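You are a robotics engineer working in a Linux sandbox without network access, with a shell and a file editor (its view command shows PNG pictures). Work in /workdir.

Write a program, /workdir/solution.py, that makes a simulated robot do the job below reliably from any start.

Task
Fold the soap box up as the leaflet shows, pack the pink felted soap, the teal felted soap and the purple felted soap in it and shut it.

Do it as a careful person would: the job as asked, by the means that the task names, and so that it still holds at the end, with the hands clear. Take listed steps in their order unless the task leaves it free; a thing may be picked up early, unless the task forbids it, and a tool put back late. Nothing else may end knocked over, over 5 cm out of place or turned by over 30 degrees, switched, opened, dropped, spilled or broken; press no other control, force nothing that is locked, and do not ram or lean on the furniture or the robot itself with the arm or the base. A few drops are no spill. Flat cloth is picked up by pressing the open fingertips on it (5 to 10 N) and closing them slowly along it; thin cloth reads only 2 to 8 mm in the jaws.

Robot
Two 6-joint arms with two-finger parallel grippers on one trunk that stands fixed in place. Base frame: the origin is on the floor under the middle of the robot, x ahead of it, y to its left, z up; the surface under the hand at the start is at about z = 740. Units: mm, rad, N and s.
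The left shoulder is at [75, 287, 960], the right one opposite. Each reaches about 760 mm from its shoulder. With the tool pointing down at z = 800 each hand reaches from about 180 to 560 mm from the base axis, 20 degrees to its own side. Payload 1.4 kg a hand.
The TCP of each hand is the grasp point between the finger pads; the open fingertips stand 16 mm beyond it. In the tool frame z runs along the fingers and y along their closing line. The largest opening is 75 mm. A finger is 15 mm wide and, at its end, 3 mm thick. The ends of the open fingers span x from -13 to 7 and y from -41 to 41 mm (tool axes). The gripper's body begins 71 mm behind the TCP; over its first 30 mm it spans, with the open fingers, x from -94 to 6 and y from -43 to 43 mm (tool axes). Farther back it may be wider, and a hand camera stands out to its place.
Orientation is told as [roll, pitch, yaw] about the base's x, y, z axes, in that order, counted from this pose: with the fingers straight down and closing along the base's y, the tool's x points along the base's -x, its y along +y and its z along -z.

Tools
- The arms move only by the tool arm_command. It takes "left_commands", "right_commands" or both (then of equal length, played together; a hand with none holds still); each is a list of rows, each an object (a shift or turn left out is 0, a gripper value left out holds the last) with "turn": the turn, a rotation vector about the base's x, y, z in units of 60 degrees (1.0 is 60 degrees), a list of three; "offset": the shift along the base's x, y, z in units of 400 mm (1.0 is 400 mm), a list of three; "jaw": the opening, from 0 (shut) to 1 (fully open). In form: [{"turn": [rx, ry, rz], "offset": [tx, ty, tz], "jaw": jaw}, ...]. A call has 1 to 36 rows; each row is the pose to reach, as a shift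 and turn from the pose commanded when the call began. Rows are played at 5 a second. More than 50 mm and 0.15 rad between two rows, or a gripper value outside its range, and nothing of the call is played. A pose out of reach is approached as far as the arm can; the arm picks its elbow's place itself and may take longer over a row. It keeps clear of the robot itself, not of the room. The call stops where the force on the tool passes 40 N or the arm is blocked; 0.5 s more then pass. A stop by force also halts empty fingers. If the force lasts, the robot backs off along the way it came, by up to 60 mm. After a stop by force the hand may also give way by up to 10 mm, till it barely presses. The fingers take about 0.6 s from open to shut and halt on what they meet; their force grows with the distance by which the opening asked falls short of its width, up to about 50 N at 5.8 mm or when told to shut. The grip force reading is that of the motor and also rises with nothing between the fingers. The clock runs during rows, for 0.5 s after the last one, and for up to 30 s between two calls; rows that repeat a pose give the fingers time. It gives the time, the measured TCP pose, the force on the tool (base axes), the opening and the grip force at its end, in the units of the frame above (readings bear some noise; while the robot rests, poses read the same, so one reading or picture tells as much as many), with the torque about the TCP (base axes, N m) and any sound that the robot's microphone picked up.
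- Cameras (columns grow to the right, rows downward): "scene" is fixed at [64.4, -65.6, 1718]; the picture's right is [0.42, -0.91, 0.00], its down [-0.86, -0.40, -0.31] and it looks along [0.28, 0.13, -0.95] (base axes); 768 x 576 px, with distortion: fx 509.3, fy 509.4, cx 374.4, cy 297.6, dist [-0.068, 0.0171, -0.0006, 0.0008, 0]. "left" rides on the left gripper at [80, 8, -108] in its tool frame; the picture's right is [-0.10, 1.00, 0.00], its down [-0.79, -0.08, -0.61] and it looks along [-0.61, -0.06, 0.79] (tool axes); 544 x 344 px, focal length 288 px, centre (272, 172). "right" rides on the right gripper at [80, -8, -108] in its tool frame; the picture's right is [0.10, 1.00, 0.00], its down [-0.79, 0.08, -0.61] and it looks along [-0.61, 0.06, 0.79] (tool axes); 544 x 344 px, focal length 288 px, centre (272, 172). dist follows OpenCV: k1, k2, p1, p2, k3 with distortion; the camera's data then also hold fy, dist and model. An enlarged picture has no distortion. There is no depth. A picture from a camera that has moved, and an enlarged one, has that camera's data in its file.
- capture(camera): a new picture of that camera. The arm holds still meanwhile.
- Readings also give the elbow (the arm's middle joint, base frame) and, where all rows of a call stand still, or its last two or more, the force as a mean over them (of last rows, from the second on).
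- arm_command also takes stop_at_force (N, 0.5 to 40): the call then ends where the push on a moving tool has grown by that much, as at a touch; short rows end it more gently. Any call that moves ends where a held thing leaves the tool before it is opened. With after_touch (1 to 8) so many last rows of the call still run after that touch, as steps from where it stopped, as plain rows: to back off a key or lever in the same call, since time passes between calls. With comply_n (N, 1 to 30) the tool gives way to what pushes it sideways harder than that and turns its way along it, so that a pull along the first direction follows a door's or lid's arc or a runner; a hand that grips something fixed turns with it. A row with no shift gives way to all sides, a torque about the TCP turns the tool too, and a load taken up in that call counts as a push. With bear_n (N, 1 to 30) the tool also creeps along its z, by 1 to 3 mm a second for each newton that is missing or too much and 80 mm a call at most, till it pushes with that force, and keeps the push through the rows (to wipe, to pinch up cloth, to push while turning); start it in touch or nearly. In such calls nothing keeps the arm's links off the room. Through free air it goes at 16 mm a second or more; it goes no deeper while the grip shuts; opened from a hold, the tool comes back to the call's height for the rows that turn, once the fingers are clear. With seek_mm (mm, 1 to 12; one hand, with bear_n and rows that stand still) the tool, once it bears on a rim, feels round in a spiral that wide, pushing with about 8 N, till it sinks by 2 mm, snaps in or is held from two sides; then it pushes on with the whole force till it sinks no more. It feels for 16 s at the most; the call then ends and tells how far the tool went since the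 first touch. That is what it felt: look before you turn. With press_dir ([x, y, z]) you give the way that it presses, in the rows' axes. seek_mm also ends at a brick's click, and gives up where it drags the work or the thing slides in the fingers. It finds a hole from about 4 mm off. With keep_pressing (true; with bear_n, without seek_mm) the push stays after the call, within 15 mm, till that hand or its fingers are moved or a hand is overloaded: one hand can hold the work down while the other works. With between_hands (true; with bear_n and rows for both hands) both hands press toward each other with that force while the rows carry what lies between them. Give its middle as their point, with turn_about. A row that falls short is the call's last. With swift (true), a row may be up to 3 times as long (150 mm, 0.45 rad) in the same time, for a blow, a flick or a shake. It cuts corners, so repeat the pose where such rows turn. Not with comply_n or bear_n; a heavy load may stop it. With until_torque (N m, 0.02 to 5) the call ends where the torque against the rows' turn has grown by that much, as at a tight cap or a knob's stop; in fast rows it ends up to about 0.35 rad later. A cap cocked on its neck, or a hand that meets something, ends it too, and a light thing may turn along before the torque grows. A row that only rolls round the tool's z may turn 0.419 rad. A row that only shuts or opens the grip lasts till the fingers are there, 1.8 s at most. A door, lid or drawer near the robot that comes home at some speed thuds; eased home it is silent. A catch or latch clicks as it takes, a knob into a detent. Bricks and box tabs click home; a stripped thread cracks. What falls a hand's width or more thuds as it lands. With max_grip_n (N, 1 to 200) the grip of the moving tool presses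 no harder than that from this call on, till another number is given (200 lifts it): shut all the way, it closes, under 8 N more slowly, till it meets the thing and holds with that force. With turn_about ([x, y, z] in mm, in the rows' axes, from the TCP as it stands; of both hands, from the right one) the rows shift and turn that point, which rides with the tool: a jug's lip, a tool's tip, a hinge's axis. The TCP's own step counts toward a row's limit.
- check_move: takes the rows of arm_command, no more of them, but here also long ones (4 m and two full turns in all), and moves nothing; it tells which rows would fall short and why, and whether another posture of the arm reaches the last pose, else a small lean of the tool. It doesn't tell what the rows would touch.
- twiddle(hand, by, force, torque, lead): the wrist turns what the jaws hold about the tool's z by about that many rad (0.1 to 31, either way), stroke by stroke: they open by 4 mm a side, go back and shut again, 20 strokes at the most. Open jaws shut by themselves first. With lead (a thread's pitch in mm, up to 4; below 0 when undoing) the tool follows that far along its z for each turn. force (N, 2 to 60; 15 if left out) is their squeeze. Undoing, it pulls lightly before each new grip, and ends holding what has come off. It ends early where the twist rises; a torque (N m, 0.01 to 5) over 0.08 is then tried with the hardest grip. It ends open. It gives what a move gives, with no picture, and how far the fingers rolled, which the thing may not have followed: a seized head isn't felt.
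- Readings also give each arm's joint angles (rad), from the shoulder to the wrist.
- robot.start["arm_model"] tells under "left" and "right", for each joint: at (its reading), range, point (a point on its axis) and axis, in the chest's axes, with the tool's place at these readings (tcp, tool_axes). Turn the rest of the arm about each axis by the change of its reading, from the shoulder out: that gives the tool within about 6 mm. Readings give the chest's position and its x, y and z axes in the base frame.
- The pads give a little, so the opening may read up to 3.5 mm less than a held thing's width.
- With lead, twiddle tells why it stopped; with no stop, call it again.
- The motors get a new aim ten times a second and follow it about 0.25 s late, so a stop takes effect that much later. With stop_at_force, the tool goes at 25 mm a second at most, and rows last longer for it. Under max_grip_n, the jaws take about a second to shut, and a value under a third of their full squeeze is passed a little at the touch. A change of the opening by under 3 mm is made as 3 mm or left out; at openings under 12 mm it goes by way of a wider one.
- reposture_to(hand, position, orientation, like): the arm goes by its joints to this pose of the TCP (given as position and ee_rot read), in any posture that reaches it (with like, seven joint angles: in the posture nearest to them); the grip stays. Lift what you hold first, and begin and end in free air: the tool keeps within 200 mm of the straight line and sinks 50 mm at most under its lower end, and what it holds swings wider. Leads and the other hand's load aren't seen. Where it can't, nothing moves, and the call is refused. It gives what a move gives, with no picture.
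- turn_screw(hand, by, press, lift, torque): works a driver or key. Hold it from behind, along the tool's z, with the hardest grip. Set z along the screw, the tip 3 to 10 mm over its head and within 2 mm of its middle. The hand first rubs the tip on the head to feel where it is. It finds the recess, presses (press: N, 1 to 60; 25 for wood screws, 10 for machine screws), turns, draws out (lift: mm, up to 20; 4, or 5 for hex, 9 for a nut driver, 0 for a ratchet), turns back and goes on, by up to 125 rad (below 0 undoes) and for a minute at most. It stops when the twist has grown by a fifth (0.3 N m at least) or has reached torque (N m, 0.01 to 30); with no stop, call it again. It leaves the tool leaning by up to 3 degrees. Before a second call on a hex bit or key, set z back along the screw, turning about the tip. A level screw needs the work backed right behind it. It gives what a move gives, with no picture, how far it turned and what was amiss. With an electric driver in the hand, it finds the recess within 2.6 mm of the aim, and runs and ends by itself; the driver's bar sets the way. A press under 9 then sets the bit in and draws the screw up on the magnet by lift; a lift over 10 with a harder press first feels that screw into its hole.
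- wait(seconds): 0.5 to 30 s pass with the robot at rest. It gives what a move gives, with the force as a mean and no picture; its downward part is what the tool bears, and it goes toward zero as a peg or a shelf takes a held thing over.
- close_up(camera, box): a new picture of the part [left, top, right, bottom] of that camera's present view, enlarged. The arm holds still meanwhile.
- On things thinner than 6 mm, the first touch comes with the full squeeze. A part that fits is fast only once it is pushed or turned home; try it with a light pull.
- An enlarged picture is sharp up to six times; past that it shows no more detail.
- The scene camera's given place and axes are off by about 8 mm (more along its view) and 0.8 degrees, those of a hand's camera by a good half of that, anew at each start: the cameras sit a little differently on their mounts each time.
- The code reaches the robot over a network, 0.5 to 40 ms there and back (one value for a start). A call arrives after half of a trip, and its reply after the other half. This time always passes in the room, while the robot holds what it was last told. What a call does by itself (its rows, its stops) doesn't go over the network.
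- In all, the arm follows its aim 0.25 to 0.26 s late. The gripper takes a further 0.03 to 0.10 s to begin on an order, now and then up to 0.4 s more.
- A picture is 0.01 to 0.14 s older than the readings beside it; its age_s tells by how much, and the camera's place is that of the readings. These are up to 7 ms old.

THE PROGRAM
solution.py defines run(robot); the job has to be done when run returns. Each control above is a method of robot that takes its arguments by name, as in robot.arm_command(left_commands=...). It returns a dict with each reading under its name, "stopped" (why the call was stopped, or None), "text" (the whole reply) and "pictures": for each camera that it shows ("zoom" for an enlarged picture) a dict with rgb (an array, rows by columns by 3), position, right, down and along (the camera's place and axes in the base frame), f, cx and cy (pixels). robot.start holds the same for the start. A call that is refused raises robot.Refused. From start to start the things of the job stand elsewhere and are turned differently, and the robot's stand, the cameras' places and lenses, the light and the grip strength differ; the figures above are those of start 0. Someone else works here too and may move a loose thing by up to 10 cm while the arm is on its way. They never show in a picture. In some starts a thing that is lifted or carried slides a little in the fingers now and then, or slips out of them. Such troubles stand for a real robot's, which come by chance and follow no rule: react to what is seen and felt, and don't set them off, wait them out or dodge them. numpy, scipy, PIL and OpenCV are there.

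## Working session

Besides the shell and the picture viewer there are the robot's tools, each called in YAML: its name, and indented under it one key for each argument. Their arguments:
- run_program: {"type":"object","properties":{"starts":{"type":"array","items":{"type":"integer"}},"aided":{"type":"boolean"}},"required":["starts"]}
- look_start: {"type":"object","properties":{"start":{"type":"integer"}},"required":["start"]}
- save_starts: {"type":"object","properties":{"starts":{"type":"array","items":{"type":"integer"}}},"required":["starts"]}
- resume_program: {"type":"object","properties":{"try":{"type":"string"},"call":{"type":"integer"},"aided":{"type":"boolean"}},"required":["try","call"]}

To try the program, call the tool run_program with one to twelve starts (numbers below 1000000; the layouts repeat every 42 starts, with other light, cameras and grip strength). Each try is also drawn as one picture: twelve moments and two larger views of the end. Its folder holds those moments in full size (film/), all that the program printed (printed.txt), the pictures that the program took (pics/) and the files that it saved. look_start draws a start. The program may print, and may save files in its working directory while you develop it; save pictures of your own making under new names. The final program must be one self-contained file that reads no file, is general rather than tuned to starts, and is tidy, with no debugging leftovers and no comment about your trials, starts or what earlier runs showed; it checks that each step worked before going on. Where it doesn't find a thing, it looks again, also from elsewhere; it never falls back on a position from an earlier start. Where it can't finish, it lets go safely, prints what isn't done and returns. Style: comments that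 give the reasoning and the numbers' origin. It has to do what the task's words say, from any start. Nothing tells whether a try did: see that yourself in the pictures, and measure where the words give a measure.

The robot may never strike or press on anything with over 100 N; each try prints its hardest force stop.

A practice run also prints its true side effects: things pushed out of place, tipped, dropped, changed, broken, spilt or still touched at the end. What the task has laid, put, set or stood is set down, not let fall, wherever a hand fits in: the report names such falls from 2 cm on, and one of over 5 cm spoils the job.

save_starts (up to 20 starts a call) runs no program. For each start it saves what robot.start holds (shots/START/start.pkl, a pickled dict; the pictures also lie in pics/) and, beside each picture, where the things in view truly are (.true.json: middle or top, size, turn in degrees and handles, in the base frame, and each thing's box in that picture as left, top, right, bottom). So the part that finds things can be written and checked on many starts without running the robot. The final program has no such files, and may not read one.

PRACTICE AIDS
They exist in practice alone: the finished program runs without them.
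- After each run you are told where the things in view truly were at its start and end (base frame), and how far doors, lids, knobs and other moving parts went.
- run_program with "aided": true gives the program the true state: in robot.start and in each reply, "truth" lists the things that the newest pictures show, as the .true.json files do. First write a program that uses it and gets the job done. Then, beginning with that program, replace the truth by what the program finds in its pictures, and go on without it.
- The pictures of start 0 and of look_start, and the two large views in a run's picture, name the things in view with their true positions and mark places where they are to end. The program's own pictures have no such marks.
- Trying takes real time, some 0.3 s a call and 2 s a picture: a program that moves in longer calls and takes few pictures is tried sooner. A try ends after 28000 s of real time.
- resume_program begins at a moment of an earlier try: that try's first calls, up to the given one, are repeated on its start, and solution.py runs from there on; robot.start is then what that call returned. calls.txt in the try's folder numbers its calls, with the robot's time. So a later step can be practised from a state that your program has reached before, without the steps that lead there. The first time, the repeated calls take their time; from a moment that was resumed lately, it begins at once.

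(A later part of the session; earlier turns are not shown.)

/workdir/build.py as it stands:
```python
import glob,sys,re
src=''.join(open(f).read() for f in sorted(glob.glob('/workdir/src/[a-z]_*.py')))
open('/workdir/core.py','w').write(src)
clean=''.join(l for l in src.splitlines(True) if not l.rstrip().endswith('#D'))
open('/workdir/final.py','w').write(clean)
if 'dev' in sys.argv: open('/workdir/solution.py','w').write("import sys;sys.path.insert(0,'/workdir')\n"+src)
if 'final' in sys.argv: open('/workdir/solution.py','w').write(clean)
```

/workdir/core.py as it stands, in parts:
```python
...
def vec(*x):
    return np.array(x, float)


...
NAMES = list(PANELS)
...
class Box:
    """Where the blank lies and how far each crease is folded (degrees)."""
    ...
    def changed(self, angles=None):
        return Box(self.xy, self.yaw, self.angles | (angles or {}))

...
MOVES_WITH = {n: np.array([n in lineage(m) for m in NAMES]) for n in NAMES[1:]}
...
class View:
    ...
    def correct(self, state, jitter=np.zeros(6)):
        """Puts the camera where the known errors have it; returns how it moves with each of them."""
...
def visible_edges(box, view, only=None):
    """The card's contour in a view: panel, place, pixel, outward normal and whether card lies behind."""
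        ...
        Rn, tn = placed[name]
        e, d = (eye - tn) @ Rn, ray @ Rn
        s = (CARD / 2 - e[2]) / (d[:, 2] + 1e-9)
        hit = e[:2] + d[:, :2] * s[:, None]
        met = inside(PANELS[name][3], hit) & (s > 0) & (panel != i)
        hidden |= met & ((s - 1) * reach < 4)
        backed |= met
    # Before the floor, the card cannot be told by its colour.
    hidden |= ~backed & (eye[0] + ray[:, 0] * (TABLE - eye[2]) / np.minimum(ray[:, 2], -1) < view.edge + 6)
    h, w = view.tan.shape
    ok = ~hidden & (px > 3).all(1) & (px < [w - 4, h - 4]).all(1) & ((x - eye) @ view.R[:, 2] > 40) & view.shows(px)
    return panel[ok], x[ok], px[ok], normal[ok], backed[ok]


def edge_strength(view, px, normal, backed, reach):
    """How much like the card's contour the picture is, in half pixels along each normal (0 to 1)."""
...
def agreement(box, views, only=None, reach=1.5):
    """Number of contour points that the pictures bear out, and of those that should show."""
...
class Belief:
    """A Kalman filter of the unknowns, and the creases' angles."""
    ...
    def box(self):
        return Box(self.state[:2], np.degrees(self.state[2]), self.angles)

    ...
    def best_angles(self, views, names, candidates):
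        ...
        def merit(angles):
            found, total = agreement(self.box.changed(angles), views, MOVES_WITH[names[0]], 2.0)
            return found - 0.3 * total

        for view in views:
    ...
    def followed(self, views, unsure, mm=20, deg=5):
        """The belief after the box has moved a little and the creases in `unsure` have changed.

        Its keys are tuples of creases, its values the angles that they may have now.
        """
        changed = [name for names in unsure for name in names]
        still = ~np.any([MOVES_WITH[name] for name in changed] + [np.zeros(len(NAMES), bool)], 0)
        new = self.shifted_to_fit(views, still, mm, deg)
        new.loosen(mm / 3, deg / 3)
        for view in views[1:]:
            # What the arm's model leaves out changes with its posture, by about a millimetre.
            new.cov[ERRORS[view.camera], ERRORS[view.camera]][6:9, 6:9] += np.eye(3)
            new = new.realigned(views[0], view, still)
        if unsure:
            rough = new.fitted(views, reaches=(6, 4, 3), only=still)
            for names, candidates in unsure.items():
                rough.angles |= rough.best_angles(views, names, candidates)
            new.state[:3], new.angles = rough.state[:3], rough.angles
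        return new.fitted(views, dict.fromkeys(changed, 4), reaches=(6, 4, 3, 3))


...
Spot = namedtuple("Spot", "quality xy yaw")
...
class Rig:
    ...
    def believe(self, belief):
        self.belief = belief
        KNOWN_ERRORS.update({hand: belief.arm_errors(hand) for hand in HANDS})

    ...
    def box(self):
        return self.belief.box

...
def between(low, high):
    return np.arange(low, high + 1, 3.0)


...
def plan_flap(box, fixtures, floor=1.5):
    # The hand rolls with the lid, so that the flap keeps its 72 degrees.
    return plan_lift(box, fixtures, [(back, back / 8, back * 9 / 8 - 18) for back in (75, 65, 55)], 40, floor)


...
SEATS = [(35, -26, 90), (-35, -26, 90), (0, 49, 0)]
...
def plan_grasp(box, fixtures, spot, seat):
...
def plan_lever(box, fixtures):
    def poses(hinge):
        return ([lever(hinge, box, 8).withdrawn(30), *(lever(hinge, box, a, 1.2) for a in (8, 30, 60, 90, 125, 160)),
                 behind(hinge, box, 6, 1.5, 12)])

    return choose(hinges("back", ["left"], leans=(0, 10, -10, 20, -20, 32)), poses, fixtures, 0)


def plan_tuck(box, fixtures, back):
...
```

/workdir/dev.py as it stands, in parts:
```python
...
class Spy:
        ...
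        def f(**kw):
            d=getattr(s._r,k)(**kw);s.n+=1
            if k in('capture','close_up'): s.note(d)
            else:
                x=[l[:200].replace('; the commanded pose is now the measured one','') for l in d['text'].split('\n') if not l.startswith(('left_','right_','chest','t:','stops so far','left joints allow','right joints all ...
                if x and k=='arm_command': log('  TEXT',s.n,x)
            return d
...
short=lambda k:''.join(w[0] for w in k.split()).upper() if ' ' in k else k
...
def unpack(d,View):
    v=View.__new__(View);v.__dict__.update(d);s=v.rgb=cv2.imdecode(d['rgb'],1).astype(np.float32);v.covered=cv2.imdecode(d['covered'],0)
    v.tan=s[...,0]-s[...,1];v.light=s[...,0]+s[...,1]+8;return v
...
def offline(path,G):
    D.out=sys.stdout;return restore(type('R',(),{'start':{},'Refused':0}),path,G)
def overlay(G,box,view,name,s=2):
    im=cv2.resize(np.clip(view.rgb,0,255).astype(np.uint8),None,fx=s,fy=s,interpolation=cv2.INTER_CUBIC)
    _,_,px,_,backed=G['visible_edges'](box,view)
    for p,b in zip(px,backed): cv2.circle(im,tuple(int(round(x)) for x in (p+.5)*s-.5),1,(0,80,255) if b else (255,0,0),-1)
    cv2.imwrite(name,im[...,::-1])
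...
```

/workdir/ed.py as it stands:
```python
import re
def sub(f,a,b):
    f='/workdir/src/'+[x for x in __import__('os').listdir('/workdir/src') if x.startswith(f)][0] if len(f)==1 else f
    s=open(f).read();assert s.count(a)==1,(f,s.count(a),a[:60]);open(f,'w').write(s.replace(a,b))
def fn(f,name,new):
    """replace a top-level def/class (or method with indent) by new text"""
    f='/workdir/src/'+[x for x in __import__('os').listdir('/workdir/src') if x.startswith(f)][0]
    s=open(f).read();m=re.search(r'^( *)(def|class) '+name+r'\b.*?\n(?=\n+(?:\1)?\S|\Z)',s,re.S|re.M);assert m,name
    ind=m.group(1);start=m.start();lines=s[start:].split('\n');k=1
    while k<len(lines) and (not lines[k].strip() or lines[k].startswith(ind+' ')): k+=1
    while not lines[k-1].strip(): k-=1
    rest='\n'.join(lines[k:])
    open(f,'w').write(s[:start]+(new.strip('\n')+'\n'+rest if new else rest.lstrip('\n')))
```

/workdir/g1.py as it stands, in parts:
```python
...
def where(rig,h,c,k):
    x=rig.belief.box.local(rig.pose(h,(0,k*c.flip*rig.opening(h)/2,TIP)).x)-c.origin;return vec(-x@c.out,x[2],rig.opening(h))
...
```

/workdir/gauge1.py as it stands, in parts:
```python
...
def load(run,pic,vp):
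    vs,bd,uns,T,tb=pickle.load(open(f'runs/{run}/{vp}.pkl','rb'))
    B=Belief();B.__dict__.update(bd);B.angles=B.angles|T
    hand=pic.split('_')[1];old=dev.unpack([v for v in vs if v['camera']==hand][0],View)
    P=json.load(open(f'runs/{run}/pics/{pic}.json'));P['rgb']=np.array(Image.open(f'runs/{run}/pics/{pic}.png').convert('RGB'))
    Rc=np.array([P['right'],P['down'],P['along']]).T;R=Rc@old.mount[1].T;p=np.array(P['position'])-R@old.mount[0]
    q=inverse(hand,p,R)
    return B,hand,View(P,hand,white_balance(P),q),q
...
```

View /workdir/o.png

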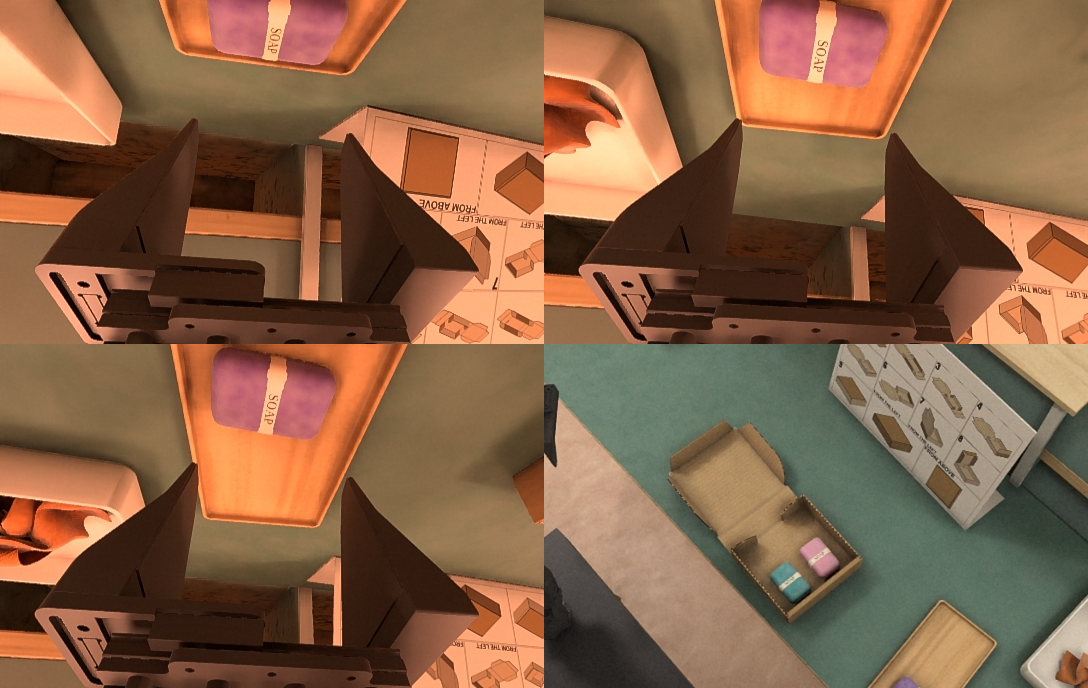

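```bash
cd /workdir && cat > t.py <<'E'
from core import *
import dev,core
rig=dev.offline('091_start7/s10',vars(core));rig.believe(Belief())
A=dict.fromkeys(NAMES[1:],90.)|{'back':9,'lid':0,'flap':74}
for x in (385,420,460,500):
  for y in (30,60,90,125,160):
    b=Box((x,y),-4,A);fx=rig.fixtures
    m,_,back,_=plan_lever(b,fx);o=[m,plan_tuck(b,fx,back).margin if back else -99,plan_flap(b,fx).margin]
    sp=Spot(0,vec(470,-190),95)
    print(x,y,'lever,tuck,flap',np.round(o),*['%s%.0f(l%d)'%(p.hand and p.hand[0],p.margin,p.site.lean if p.site else 0) for p in [plan_grasp(b,fx,sp,s) for s in SEATS]])
E
python3 t.py; cat > v.py <<'E'
import sys,pickle,core,dev,cv2,numpy as np
G=vars(core);ims=[]
run=sys.argv[1]
for n in sys.argv[2:]:
    views,bd,unsure,T,tb=pickle.load(open(f'runs/{run}/v{int(n):04d}.pkl','rb'))
    views=[dev.unpack(v,core.View) for v in views]
    b=core.Belief();b.__dict__.update(bd)
    new=b.followed(views,unsure,20,5)
    print({k:(round(new.angles[k]),round(T.get(k,-99))) for k in core.NAMES[1:] if abs(new.angles[k]-T.get(k,-99))>3 or any(k in u for u in unsure)})
    for v in views:
        v.correct(new.state);print(np.round(core.agreement(new.box,[v])),v.rgb.shape)
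        dev.overlay(G,new.box,v,'o.png',1.5 if v.q is not None else 1);im=cv2.imread('o.png');ims.append(cv2.resize(im,None,fx=516/im.shape[0],fy=516/im.shape[0]))
rows=[np.hstack(ims[i:i+2]) for i in range(0,len(ims),2)];w=max(r.shape[1] for r in rows)
cv2.imwrite('o.png',np.vstack([np.pad(r,((0,0),(0,w-r.shape[1]),(0,0))) for r in rows]))
E
python3 v.py 091_start7 849 1017
```

```text
385 30 lever,tuck,flap [20. 39. 14.] r20(l0) r20(l0) r21(l-12)
385 60 lever,tuck,flap [20. 37. 14.] r21(l-12) r20(l0) r19(l-24)
385 90 lever,tuck,flap [20. 18. 14.] r21(l-12) r20(l0) r16(l-24)
385 125 lever,tuck,flap [20. 37. 14.] r18(l-24) r21(l-12) r12(l-24)
385 160 lever,tuck,flap [20. 25. 14.] r18(l-24) r15(l-12) r-24(l-24)
420 30 lever,tuck,flap [20. 27. 14.] r21(l-12) r20(l0) r19(l-24)
420 60 lever,tuck,flap [20. 37. 14.] r21(l-12) r20(l0) r19(l-24)
420 90 lever,tuck,flap [20. 37. 14.] r18(l-24) r21(l-12) r12(l-24)
420 125 lever,tuck,flap [20. 36. 14.] r18(l-24) r21(l-12) r1(l-34)
420 160 lever,tuck,flap [20. 38. 14.] r12(l-24) r18(l-24) r-42(l34)
460 30 lever,tuck,flap [20. 37. 14.] r18(l-24) r20(l0) r19(l-24)
460 60 lever,tuck,flap [20. 37. 14.] r18(l-24) r21(l-12) r12(l-24)
460 90 lever,tuck,flap [20. 23. 14.] r12(l-24) r21(l-12) r1(l34)
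460 125 lever,tuck,flap [20. 38. 14.] r8(l24) r18(l-24) None-1000(l0)
460 160 lever,tuck,flap [   20. -1000.    16.] r2(l-34) r11(l24) None-1000(l0)
500 30 lever,tuck,flap [20. 36. 14.] r12(l-24) r21(l-12) r12(l-24)
500 60 lever,tuck,flap [20. 38. 14.] r12(l-24) r18(l-24) r1(l-34)
500 90 lever,tuck,flap [20. 38. 20.] r2(l-34) r18(l-24) None-1000(l0)
500 125 lever,tuck,flap [   20. -1000.    14.] r2(l-34) r11(l24) None-1000(l0)
500 160 lever,tuck,flap [   20. -1000.    23.] None-1000(l0) r2(l-34) None-1000(l0)
{'top': (90, 85), 'inner': (90, 94), 'far front ear': (90, -99), 'near front ear': (90, -99), 'near wing': (87, 71)}
[536. 724.] (576, 768, 3)
[180. 308.] (344, 544, 3)
{'top': (90, 85), 'inner': (90, 94), 'back': (2, 10), 'lid': (-1, -1), 'flap': (49, 74), 'far front ear': (90, -99), 'far wing': (90, 58), 'near front ear': (90, -99), 'near wing': (87, 71)}
[607. 911.] (576, 768, 3)
```

View /workdir/o.png

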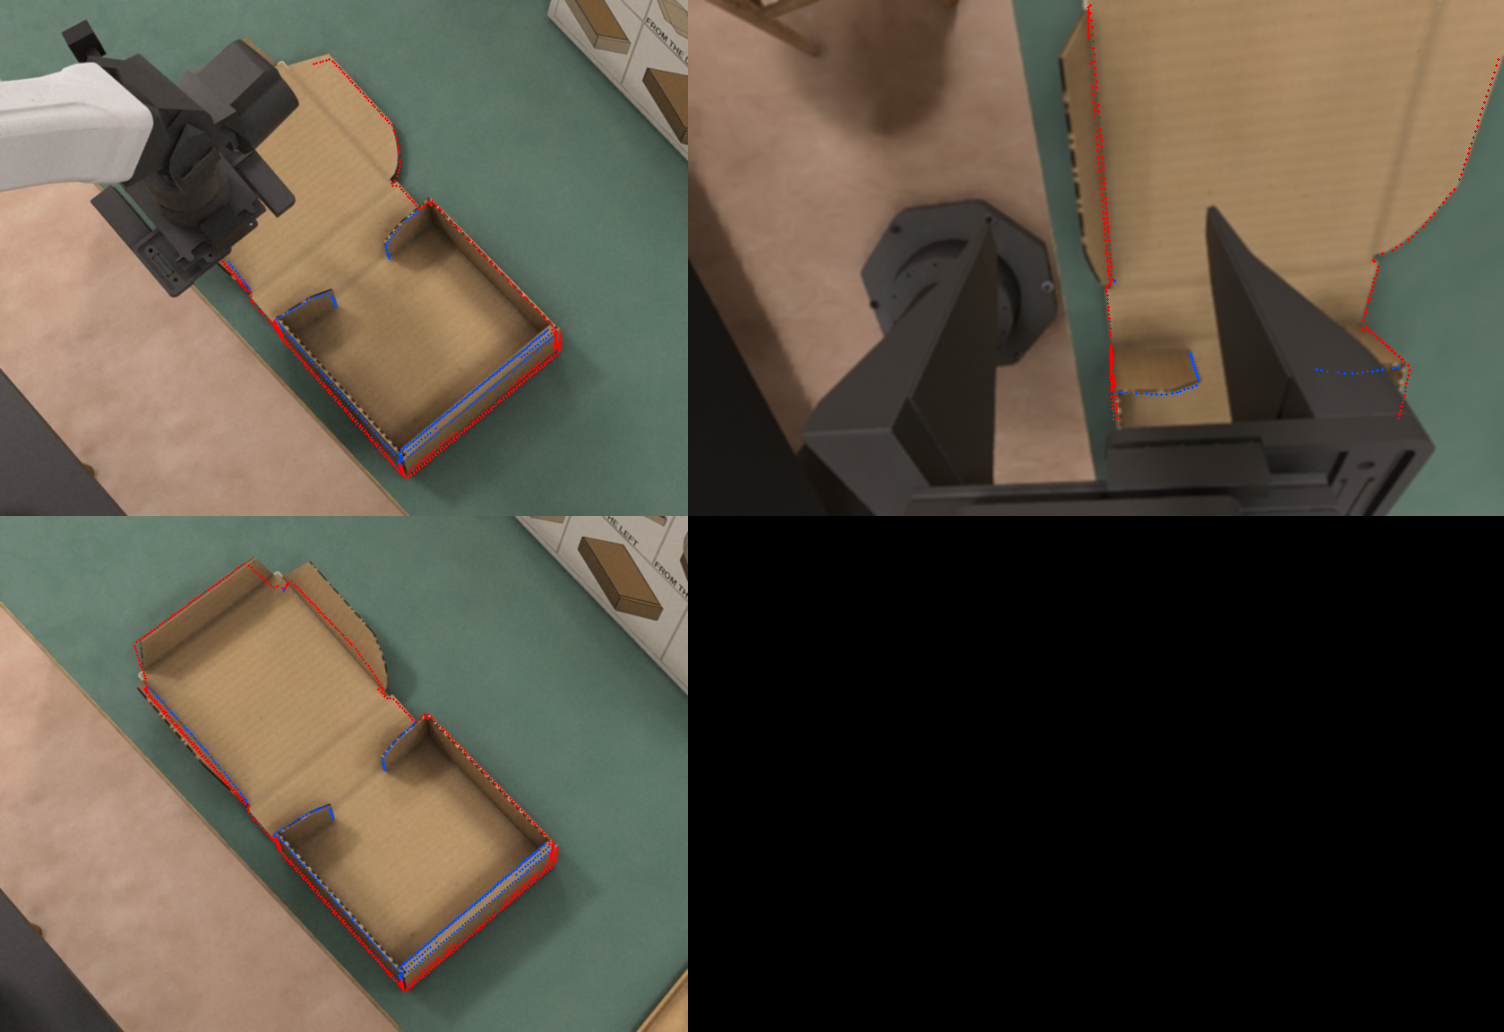

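```bash
cd /workdir && cat > ev.py <<'E'
import sys,pickle,glob,core,dev,numpy as np
from multiprocessing import Pool
from core import *
def conv(bd):
    B=Belief();B.__dict__.update(bd)
    if len(B.state)==33:
        i=np.r_[0:9,15:27,33:45];s=np.zeros(45);s[i]=B.state;c=np.diag(np.r_[[1]*3,np.tile([1]*6+[9]*3+[1e-5]*3+[1]*6,2),[1]*6]*1.);c[np.ix_(i,i)]=B.cov;B.state,B.cov=s,c
    return B
def one(f):
    views,bd,unsure,T,tb=pickle.load(open(f,'rb'))
    if not unsure: return
    U=[n for c in unsure for n in c]
    if U==['top']: return
    B=conv(bd);B.angles|={k:v for k,v in T.items() if k not in U and k not in('top','inner')}
    for k in unsure:
        if len(k)==1 and k[0] in T and T[k[0]]<min(unsure[k]): unsure[k]=between(T[k[0]]-12,max(unsure[k]))
    new=B.followed([dev.unpack(v,View) for v in views],unsure,20,5)
    return f[5:].replace('_start','s').replace('.pkl',''),[(dev.short(k),round(new.angles[k]),round(T[k])) for k in U if k in T]
fs=sorted(f for r in sys.argv[1:] for f in glob.glob(f'runs/{r}*/v*.pkl'))
R=[r for r in Pool(2).map(one,fs) if r];E=np.array([a-b for _,l in R for _,a,b in l])
print(len(E),'median',np.median(abs(E)),'>4:',(abs(E)>4).sum(),'>8:',(abs(E)>8).sum())
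print(*[f"{f}:{k}={a}({b})" for f,l in R for k,a,b in l if abs(a-b)>4])
E
python3 ev.py 086 089 091; cat > e.py <<'E'
from ed import *
sub('b','< view.edge + 6)','< view.edge)')
sub('b','''            found, total = agreement(self.box.changed(angles), views, MOVES_WITH[names[0]], 2.0)
            return found - 0.3 * total
''','''            # A contour against other card is weaker proof: creases and shadows look the same.
            found, backed = borne_out(self.box.changed(angles), views, MOVES_WITH[names[0]], 2.0)
            return np.where(backed, 0.4 * (found - 0.3), found - 0.45).sum()
''')
fn('b','agreement','''def borne_out(box, views, only=None, reach=1.5):
    """For each contour point that should show: how well the pictures bear it out, and whether card lies behind."""
    found, behind = [np.zeros(0)], [np.zeros(0, bool)]
    for view in views:
        _, _, px, normal, backed = visible_edges(box, view, only)
        if len(px):
            found.append(np.minimum(edge_strength(view, px, normal, backed, reach)[1].max(1) / 0.6, 1))
            behind.append(backed)
    return np.concatenate(found), np.concatenate(behind)


def agreement(box, views, only=None):
    """Number of contour points that the pictures bear out, and of those that should show."""
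    found, backed = borne_out(box, views, only)
    weight = np.where(backed, 0.6, 1)
    return found @ weight, weight.sum()
''')
sub('b','for names, candidates in unsure.items():','for names, candidates in list(unsure.items()) * min(len(unsure), 2):')
E
python3 e.py; python3 build.py dev; python3 ev.py 086 089 091
```

```text
169 median 1.0 >4: 4 >8: 1
086s18/v0319:FBE=-24(-8) 086s18/v0335:FBE=-30(-23) 086s7/v0294:far=14(19) 086s7/v0659:top=90(85)
169 median 1.0 >4: 4 >8: 2
086s18/v0319:FBE=-24(-8) 086s18/v0335:FBE=-30(-23) 086s18/v0400:FFE=90(-3) 086s7/v0659:top=90(85)
```

```bash
cd /workdir; wc -l src/*; cat cfg.json; cat build.py; cat ed.py; cat dev.py
```

```text
   243 src/a_geom.py
   403 src/b_see.py
   123 src/c_find.py
   383 src/d_move.py
   183 src/e_plan.py
   553 src/f_fold.py
   269 src/g_pack.py
   121 src/h_run.py
  2278 total
{"resume":"086/s6","step":7}
import glob,sys,re
src=''.join(open(f).read() for f in sorted(glob.glob('/workdir/src/[a-z]_*.py')))
open('/workdir/core.py','w').write(src)
clean=''.join(l for l in src.splitlines(True) if not l.rstrip().endswith('#D'))
open('/workdir/final.py','w').write(clean)
if 'dev' in sys.argv: open('/workdir/solution.py','w').write("import sys;sys.path.insert(0,'/workdir')\n"+src)
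if 'final' in sys.argv: open('/workdir/solution.py','w').write(clean)
import re
def sub(f,a,b):
    f='/workdir/src/'+[x for x in __import__('os').listdir('/workdir/src') if x.startswith(f)][0] if len(f)==1 else f
    s=open(f).read();assert s.count(a)==1,(f,s.count(a),a[:60]);open(f,'w').write(s.replace(a,b))
def fn(f,name,new):
    """replace a top-level def/class (or method with indent) by new text"""
    f='/workdir/src/'+[x for x in __import__('os').listdir('/workdir/src') if x.startswith(f)][0]
    s=open(f).read();m=re.search(r'^( *)(def|class) '+name+r'\b.*?\n(?=\n+(?:\1)?\S|\Z)',s,re.S|re.M);assert m,name
    ind=m.group(1);start=m.start();lines=s[start:].split('\n');k=1
    while k<len(lines) and (not lines[k].strip() or lines[k].startswith(ind+' ')): k+=1
    while not lines[k-1].strip(): k-=1
    rest='\n'.join(lines[k:])
    open(f,'w').write(s[:start]+(new.strip('\n')+'\n'+rest if new else rest.lstrip('\n')))
import pickle,time,sys,traceback
import numpy as np,cv2
np.set_printoptions(precision=1,suppress=True,linewidth=200)
from card import NAMES as _N
TN={'soap box '+v:k.replace('F',' front ear').replace('B',' back ear').replace('W',' wing') for k,v in _N.items()}
class D: out=None;last={};n=0;t0=time.process_time()
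def log(*a):
    if D.out is None: D.out=open('log.txt','w')
    print(*[round(float(x),1) if isinstance(x,(float,np.floating)) else x for x in a],file=D.out,flush=True)
class Spy:
    """logs odd texts, counts calls, keeps truth"""
    def __init__(s,r,n=0): s._r=r;s.n=n;s.start=r.start;s.T={};s.Refused=r.Refused;s.note(r.start)
    def note(s,d):
        s.new={t['name']:t for t in d.get('truth',[])};s.T.update(s.new)
    def __getattr__(s,k):
        def f(**kw):
            d=getattr(s._r,k)(**kw);s.n+=1
            if k in('capture','close_up'): s.note(d)
            else:
                x=[l[:200].replace('; the commanded pose is now the measured one','') for l in d['text'].split('\n') if not l.startswith(('left_','right_','chest','t:','stops so far','left joints allow','right joints allow'))]
                if x and k=='arm_command': log('  TEXT',s.n,x)
            return d
        return f
short=lambda k:''.join(w[0] for w in k.split()).upper() if ' ' in k else k
def true_angles(rig): return {TN[k]:t['now'] for k,t in rig.robot.T.items() if k in TN}
def truth(rig,tag='',cam=None):
    if cam and rig.robot.T: rig.robot.capture(camera=cam)
    b=rig.robot.T.get('soap box');a=true_angles(rig);ch={k:v for k,v in a.items() if abs(v-D.last.get(k,0))>1.5};D.last.update(ch)
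    log(rig.robot.n,tag,'(%d %d %d%s)'%(*b['centre'][:2],b['yaw'],' tilt %d'%b['tilt'] if b.get('tilt') else '') if b else '',' '.join(f'{short(k)}={v:.0f}' for k,v in ch.items()))
def pack_view(v):
    d={k:x for k,x in v.__dict__.items() if k not in('tan','light','raw')};d['rgb']=cv2.imencode('.png',np.clip(v.rgb,0,255).astype(np.uint8))[1];d['covered']=cv2.imencode('.png',v.covered)[1];return d
def unpack(d,View):
    v=View.__new__(View);v.__dict__.update(d);s=v.rgb=cv2.imdecode(d['rgb'],1).astype(np.float32);v.covered=cv2.imdecode(d['covered'],0)
    v.tan=s[...,0]-s[...,1];v.light=s[...,0]+s[...,1]+8;return v
def seen(rig,views,new,ratio):
    b=new.box;T=true_angles(rig);U=[n for c in rig.unsure for n in c]
    pickle.dump(([pack_view(v) for v in views],rig.belief.__dict__,dict(rig.unsure),T,rig.robot.T.get('soap box')),open(f'v{rig.robot.n:04d}.pkl','wb'))
    odd=' '.join('!%s=%.0f'%(short(k),b.angles[k]) for k in T if abs(T[k]-b.angles[k])>6 and k not in U)
    truth(rig,'  seen %.0f %.0f %.0f %s %s %.2f |'%(*b.xy,b.yaw,' '.join('%s=%.0f'%(short(k),b.angles[k]) for k in U),odd,ratio))
class Box_: pass
def keep(rig,name):
    d={k:v for k,v in rig.__dict__.items() if k!='robot'};d['reading']={k:v for k,v in rig.reading.items() if k!='pictures'}
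    class P(pickle.Pickler):
        def persistent_id(s,o): return o.__name__ if isinstance(o,type) and o.__module__==type(rig).__module__ else None
    P(open(name+'.pkl','wb')).dump((d,rig.robot.n));log('KEEP',name,'call',rig.robot.n,'cpu %d'%(time.process_time()-D.t0))
def restore(robot,path,G):
    class U(pickle.Unpickler):
        def persistent_load(s,k): return G[k]
    d,n=U(open('/workdir/runs/'+path+'.pkl','rb')).load();rig=G['Rig'].__new__(G['Rig']);rig.__dict__.update(d);rig.robot=Spy(robot,n)
    for h in rig.sent:
        if isinstance(rig.sent[h],tuple): rig.sent[h]=rig.asked[h]+rig.lead[h]
    B=rig.belief
    if len(B.state)==33:
        i=np.r_[0:9,15:27,33:45];s=np.zeros(45);s[i]=B.state;c=np.diag(np.r_[[1]*3,np.tile([1]*6+[9]*3+[1e-5]*3+[1]*6,2),[1]*6]*1.);c[np.ix_(i,i)]=B.cov;B.state,B.cov=s,c
        for h in rig.parks: rig.parks[h]=rig.parks[h]-B.arm_errors(h)[:6]
    rig.believe(B)
    return rig
def offline(path,G):
    D.out=sys.stdout;return restore(type('R',(),{'start':{},'Refused':0}),path,G)
def overlay(G,box,view,name,s=2):
    im=cv2.resize(np.clip(view.rgb,0,255).astype(np.uint8),None,fx=s,fy=s,interpolation=cv2.INTER_CUBIC)
    _,_,px,_,backed=G['visible_edges'](box,view)
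    for p,b in zip(px,backed): cv2.circle(im,tuple(int(round(x)) for x in (p+.5)*s-.5),1,(0,80,255) if b else (255,0,0),-1)
    cv2.imwrite(name,im[...,::-1])
def dev_run(robot,G):
    import json,os
    cfg=json.load(open('/workdir/cfg.json'));first=0;G['ATTEMPTS']=cfg.get('attempts',2)
    if 'resume' in cfg:
        a,b=cfg['resume'].split('/');rig=restore(robot,(a if '_' in a else a+'_'+os.getcwd().split('_')[-1])+'/'+b,G);first=cfg['step']
        if 'code' in cfg: exec(open('/workdir/'+cfg['code']).read(),G|{'rig':rig})
    else: rig=G['Rig'](Spy(robot))
    for k,(name,*step) in enumerate(G['STEPS']):
        if k<first or k>cfg.get('last',99): continue
        log('STEP',k,name)
        try: G['persist'](rig,*step)
        except G['GiveUp'] as e: log('GIVEUP',e);return
        except Exception: log('CRASH',traceback.format_exc()[-900:]);return
        keep(rig,'s%d'%k)
    if 'after' in cfg: exec(open('/workdir/'+cfg['after']).read(),G|{'rig':rig})
    if 'last' not in cfg: G['back_off'](rig);rig.wait(5);truth(rig,'END','scene');log('DONE t',rig.reading['t'])

def trace(rig,hands):
    from scipy.spatial.transform import Rotation
    if not hasattr(D,'tr'): D.tr=open('trace.txt','w')
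    who=[f.name for f in traceback.extract_stack() if f.name not in('trace','together','follow','move','grip')][-1]
    f=lambda x:' '.join('%5.1f'%k for k in x);b=rig.box
    for h in hands:
        g=rig.goal[h];p=rig.pose(h,g.at)
        print('%d %-10s %s goal %s off %s turn %s F %s push %s jaw %.0f/%.1f %.0fN |%.0f|'%(rig.robot.n,who[:10],h[0],f(b.local(g.x)),f((p.x-g.x)@b.R),f(np.degrees(Rotation.from_matrix(p.R@g.R.T).as_rotvec())@b.R),f(g.force@b.R),f(rig.push(h,g.at)@b.R),rig.jaw[h],rig.opening(h),rig.reading[h+'_gripper_force'],np.linalg.norm(rig.reading[h+'_contact_force'])),file=D.tr,flush=True)

def brief(s):
    if isinstance(s,tuple): return [brief(x) for x in s]
    if not hasattr(s,'__dict__'): return s
    return {k: (round(float(v)) if np.isscalar(v) else v) for k, v in vars(s).items() if (np.isscalar(v) and not isinstance(v, str)) or k=='rolls'}
```

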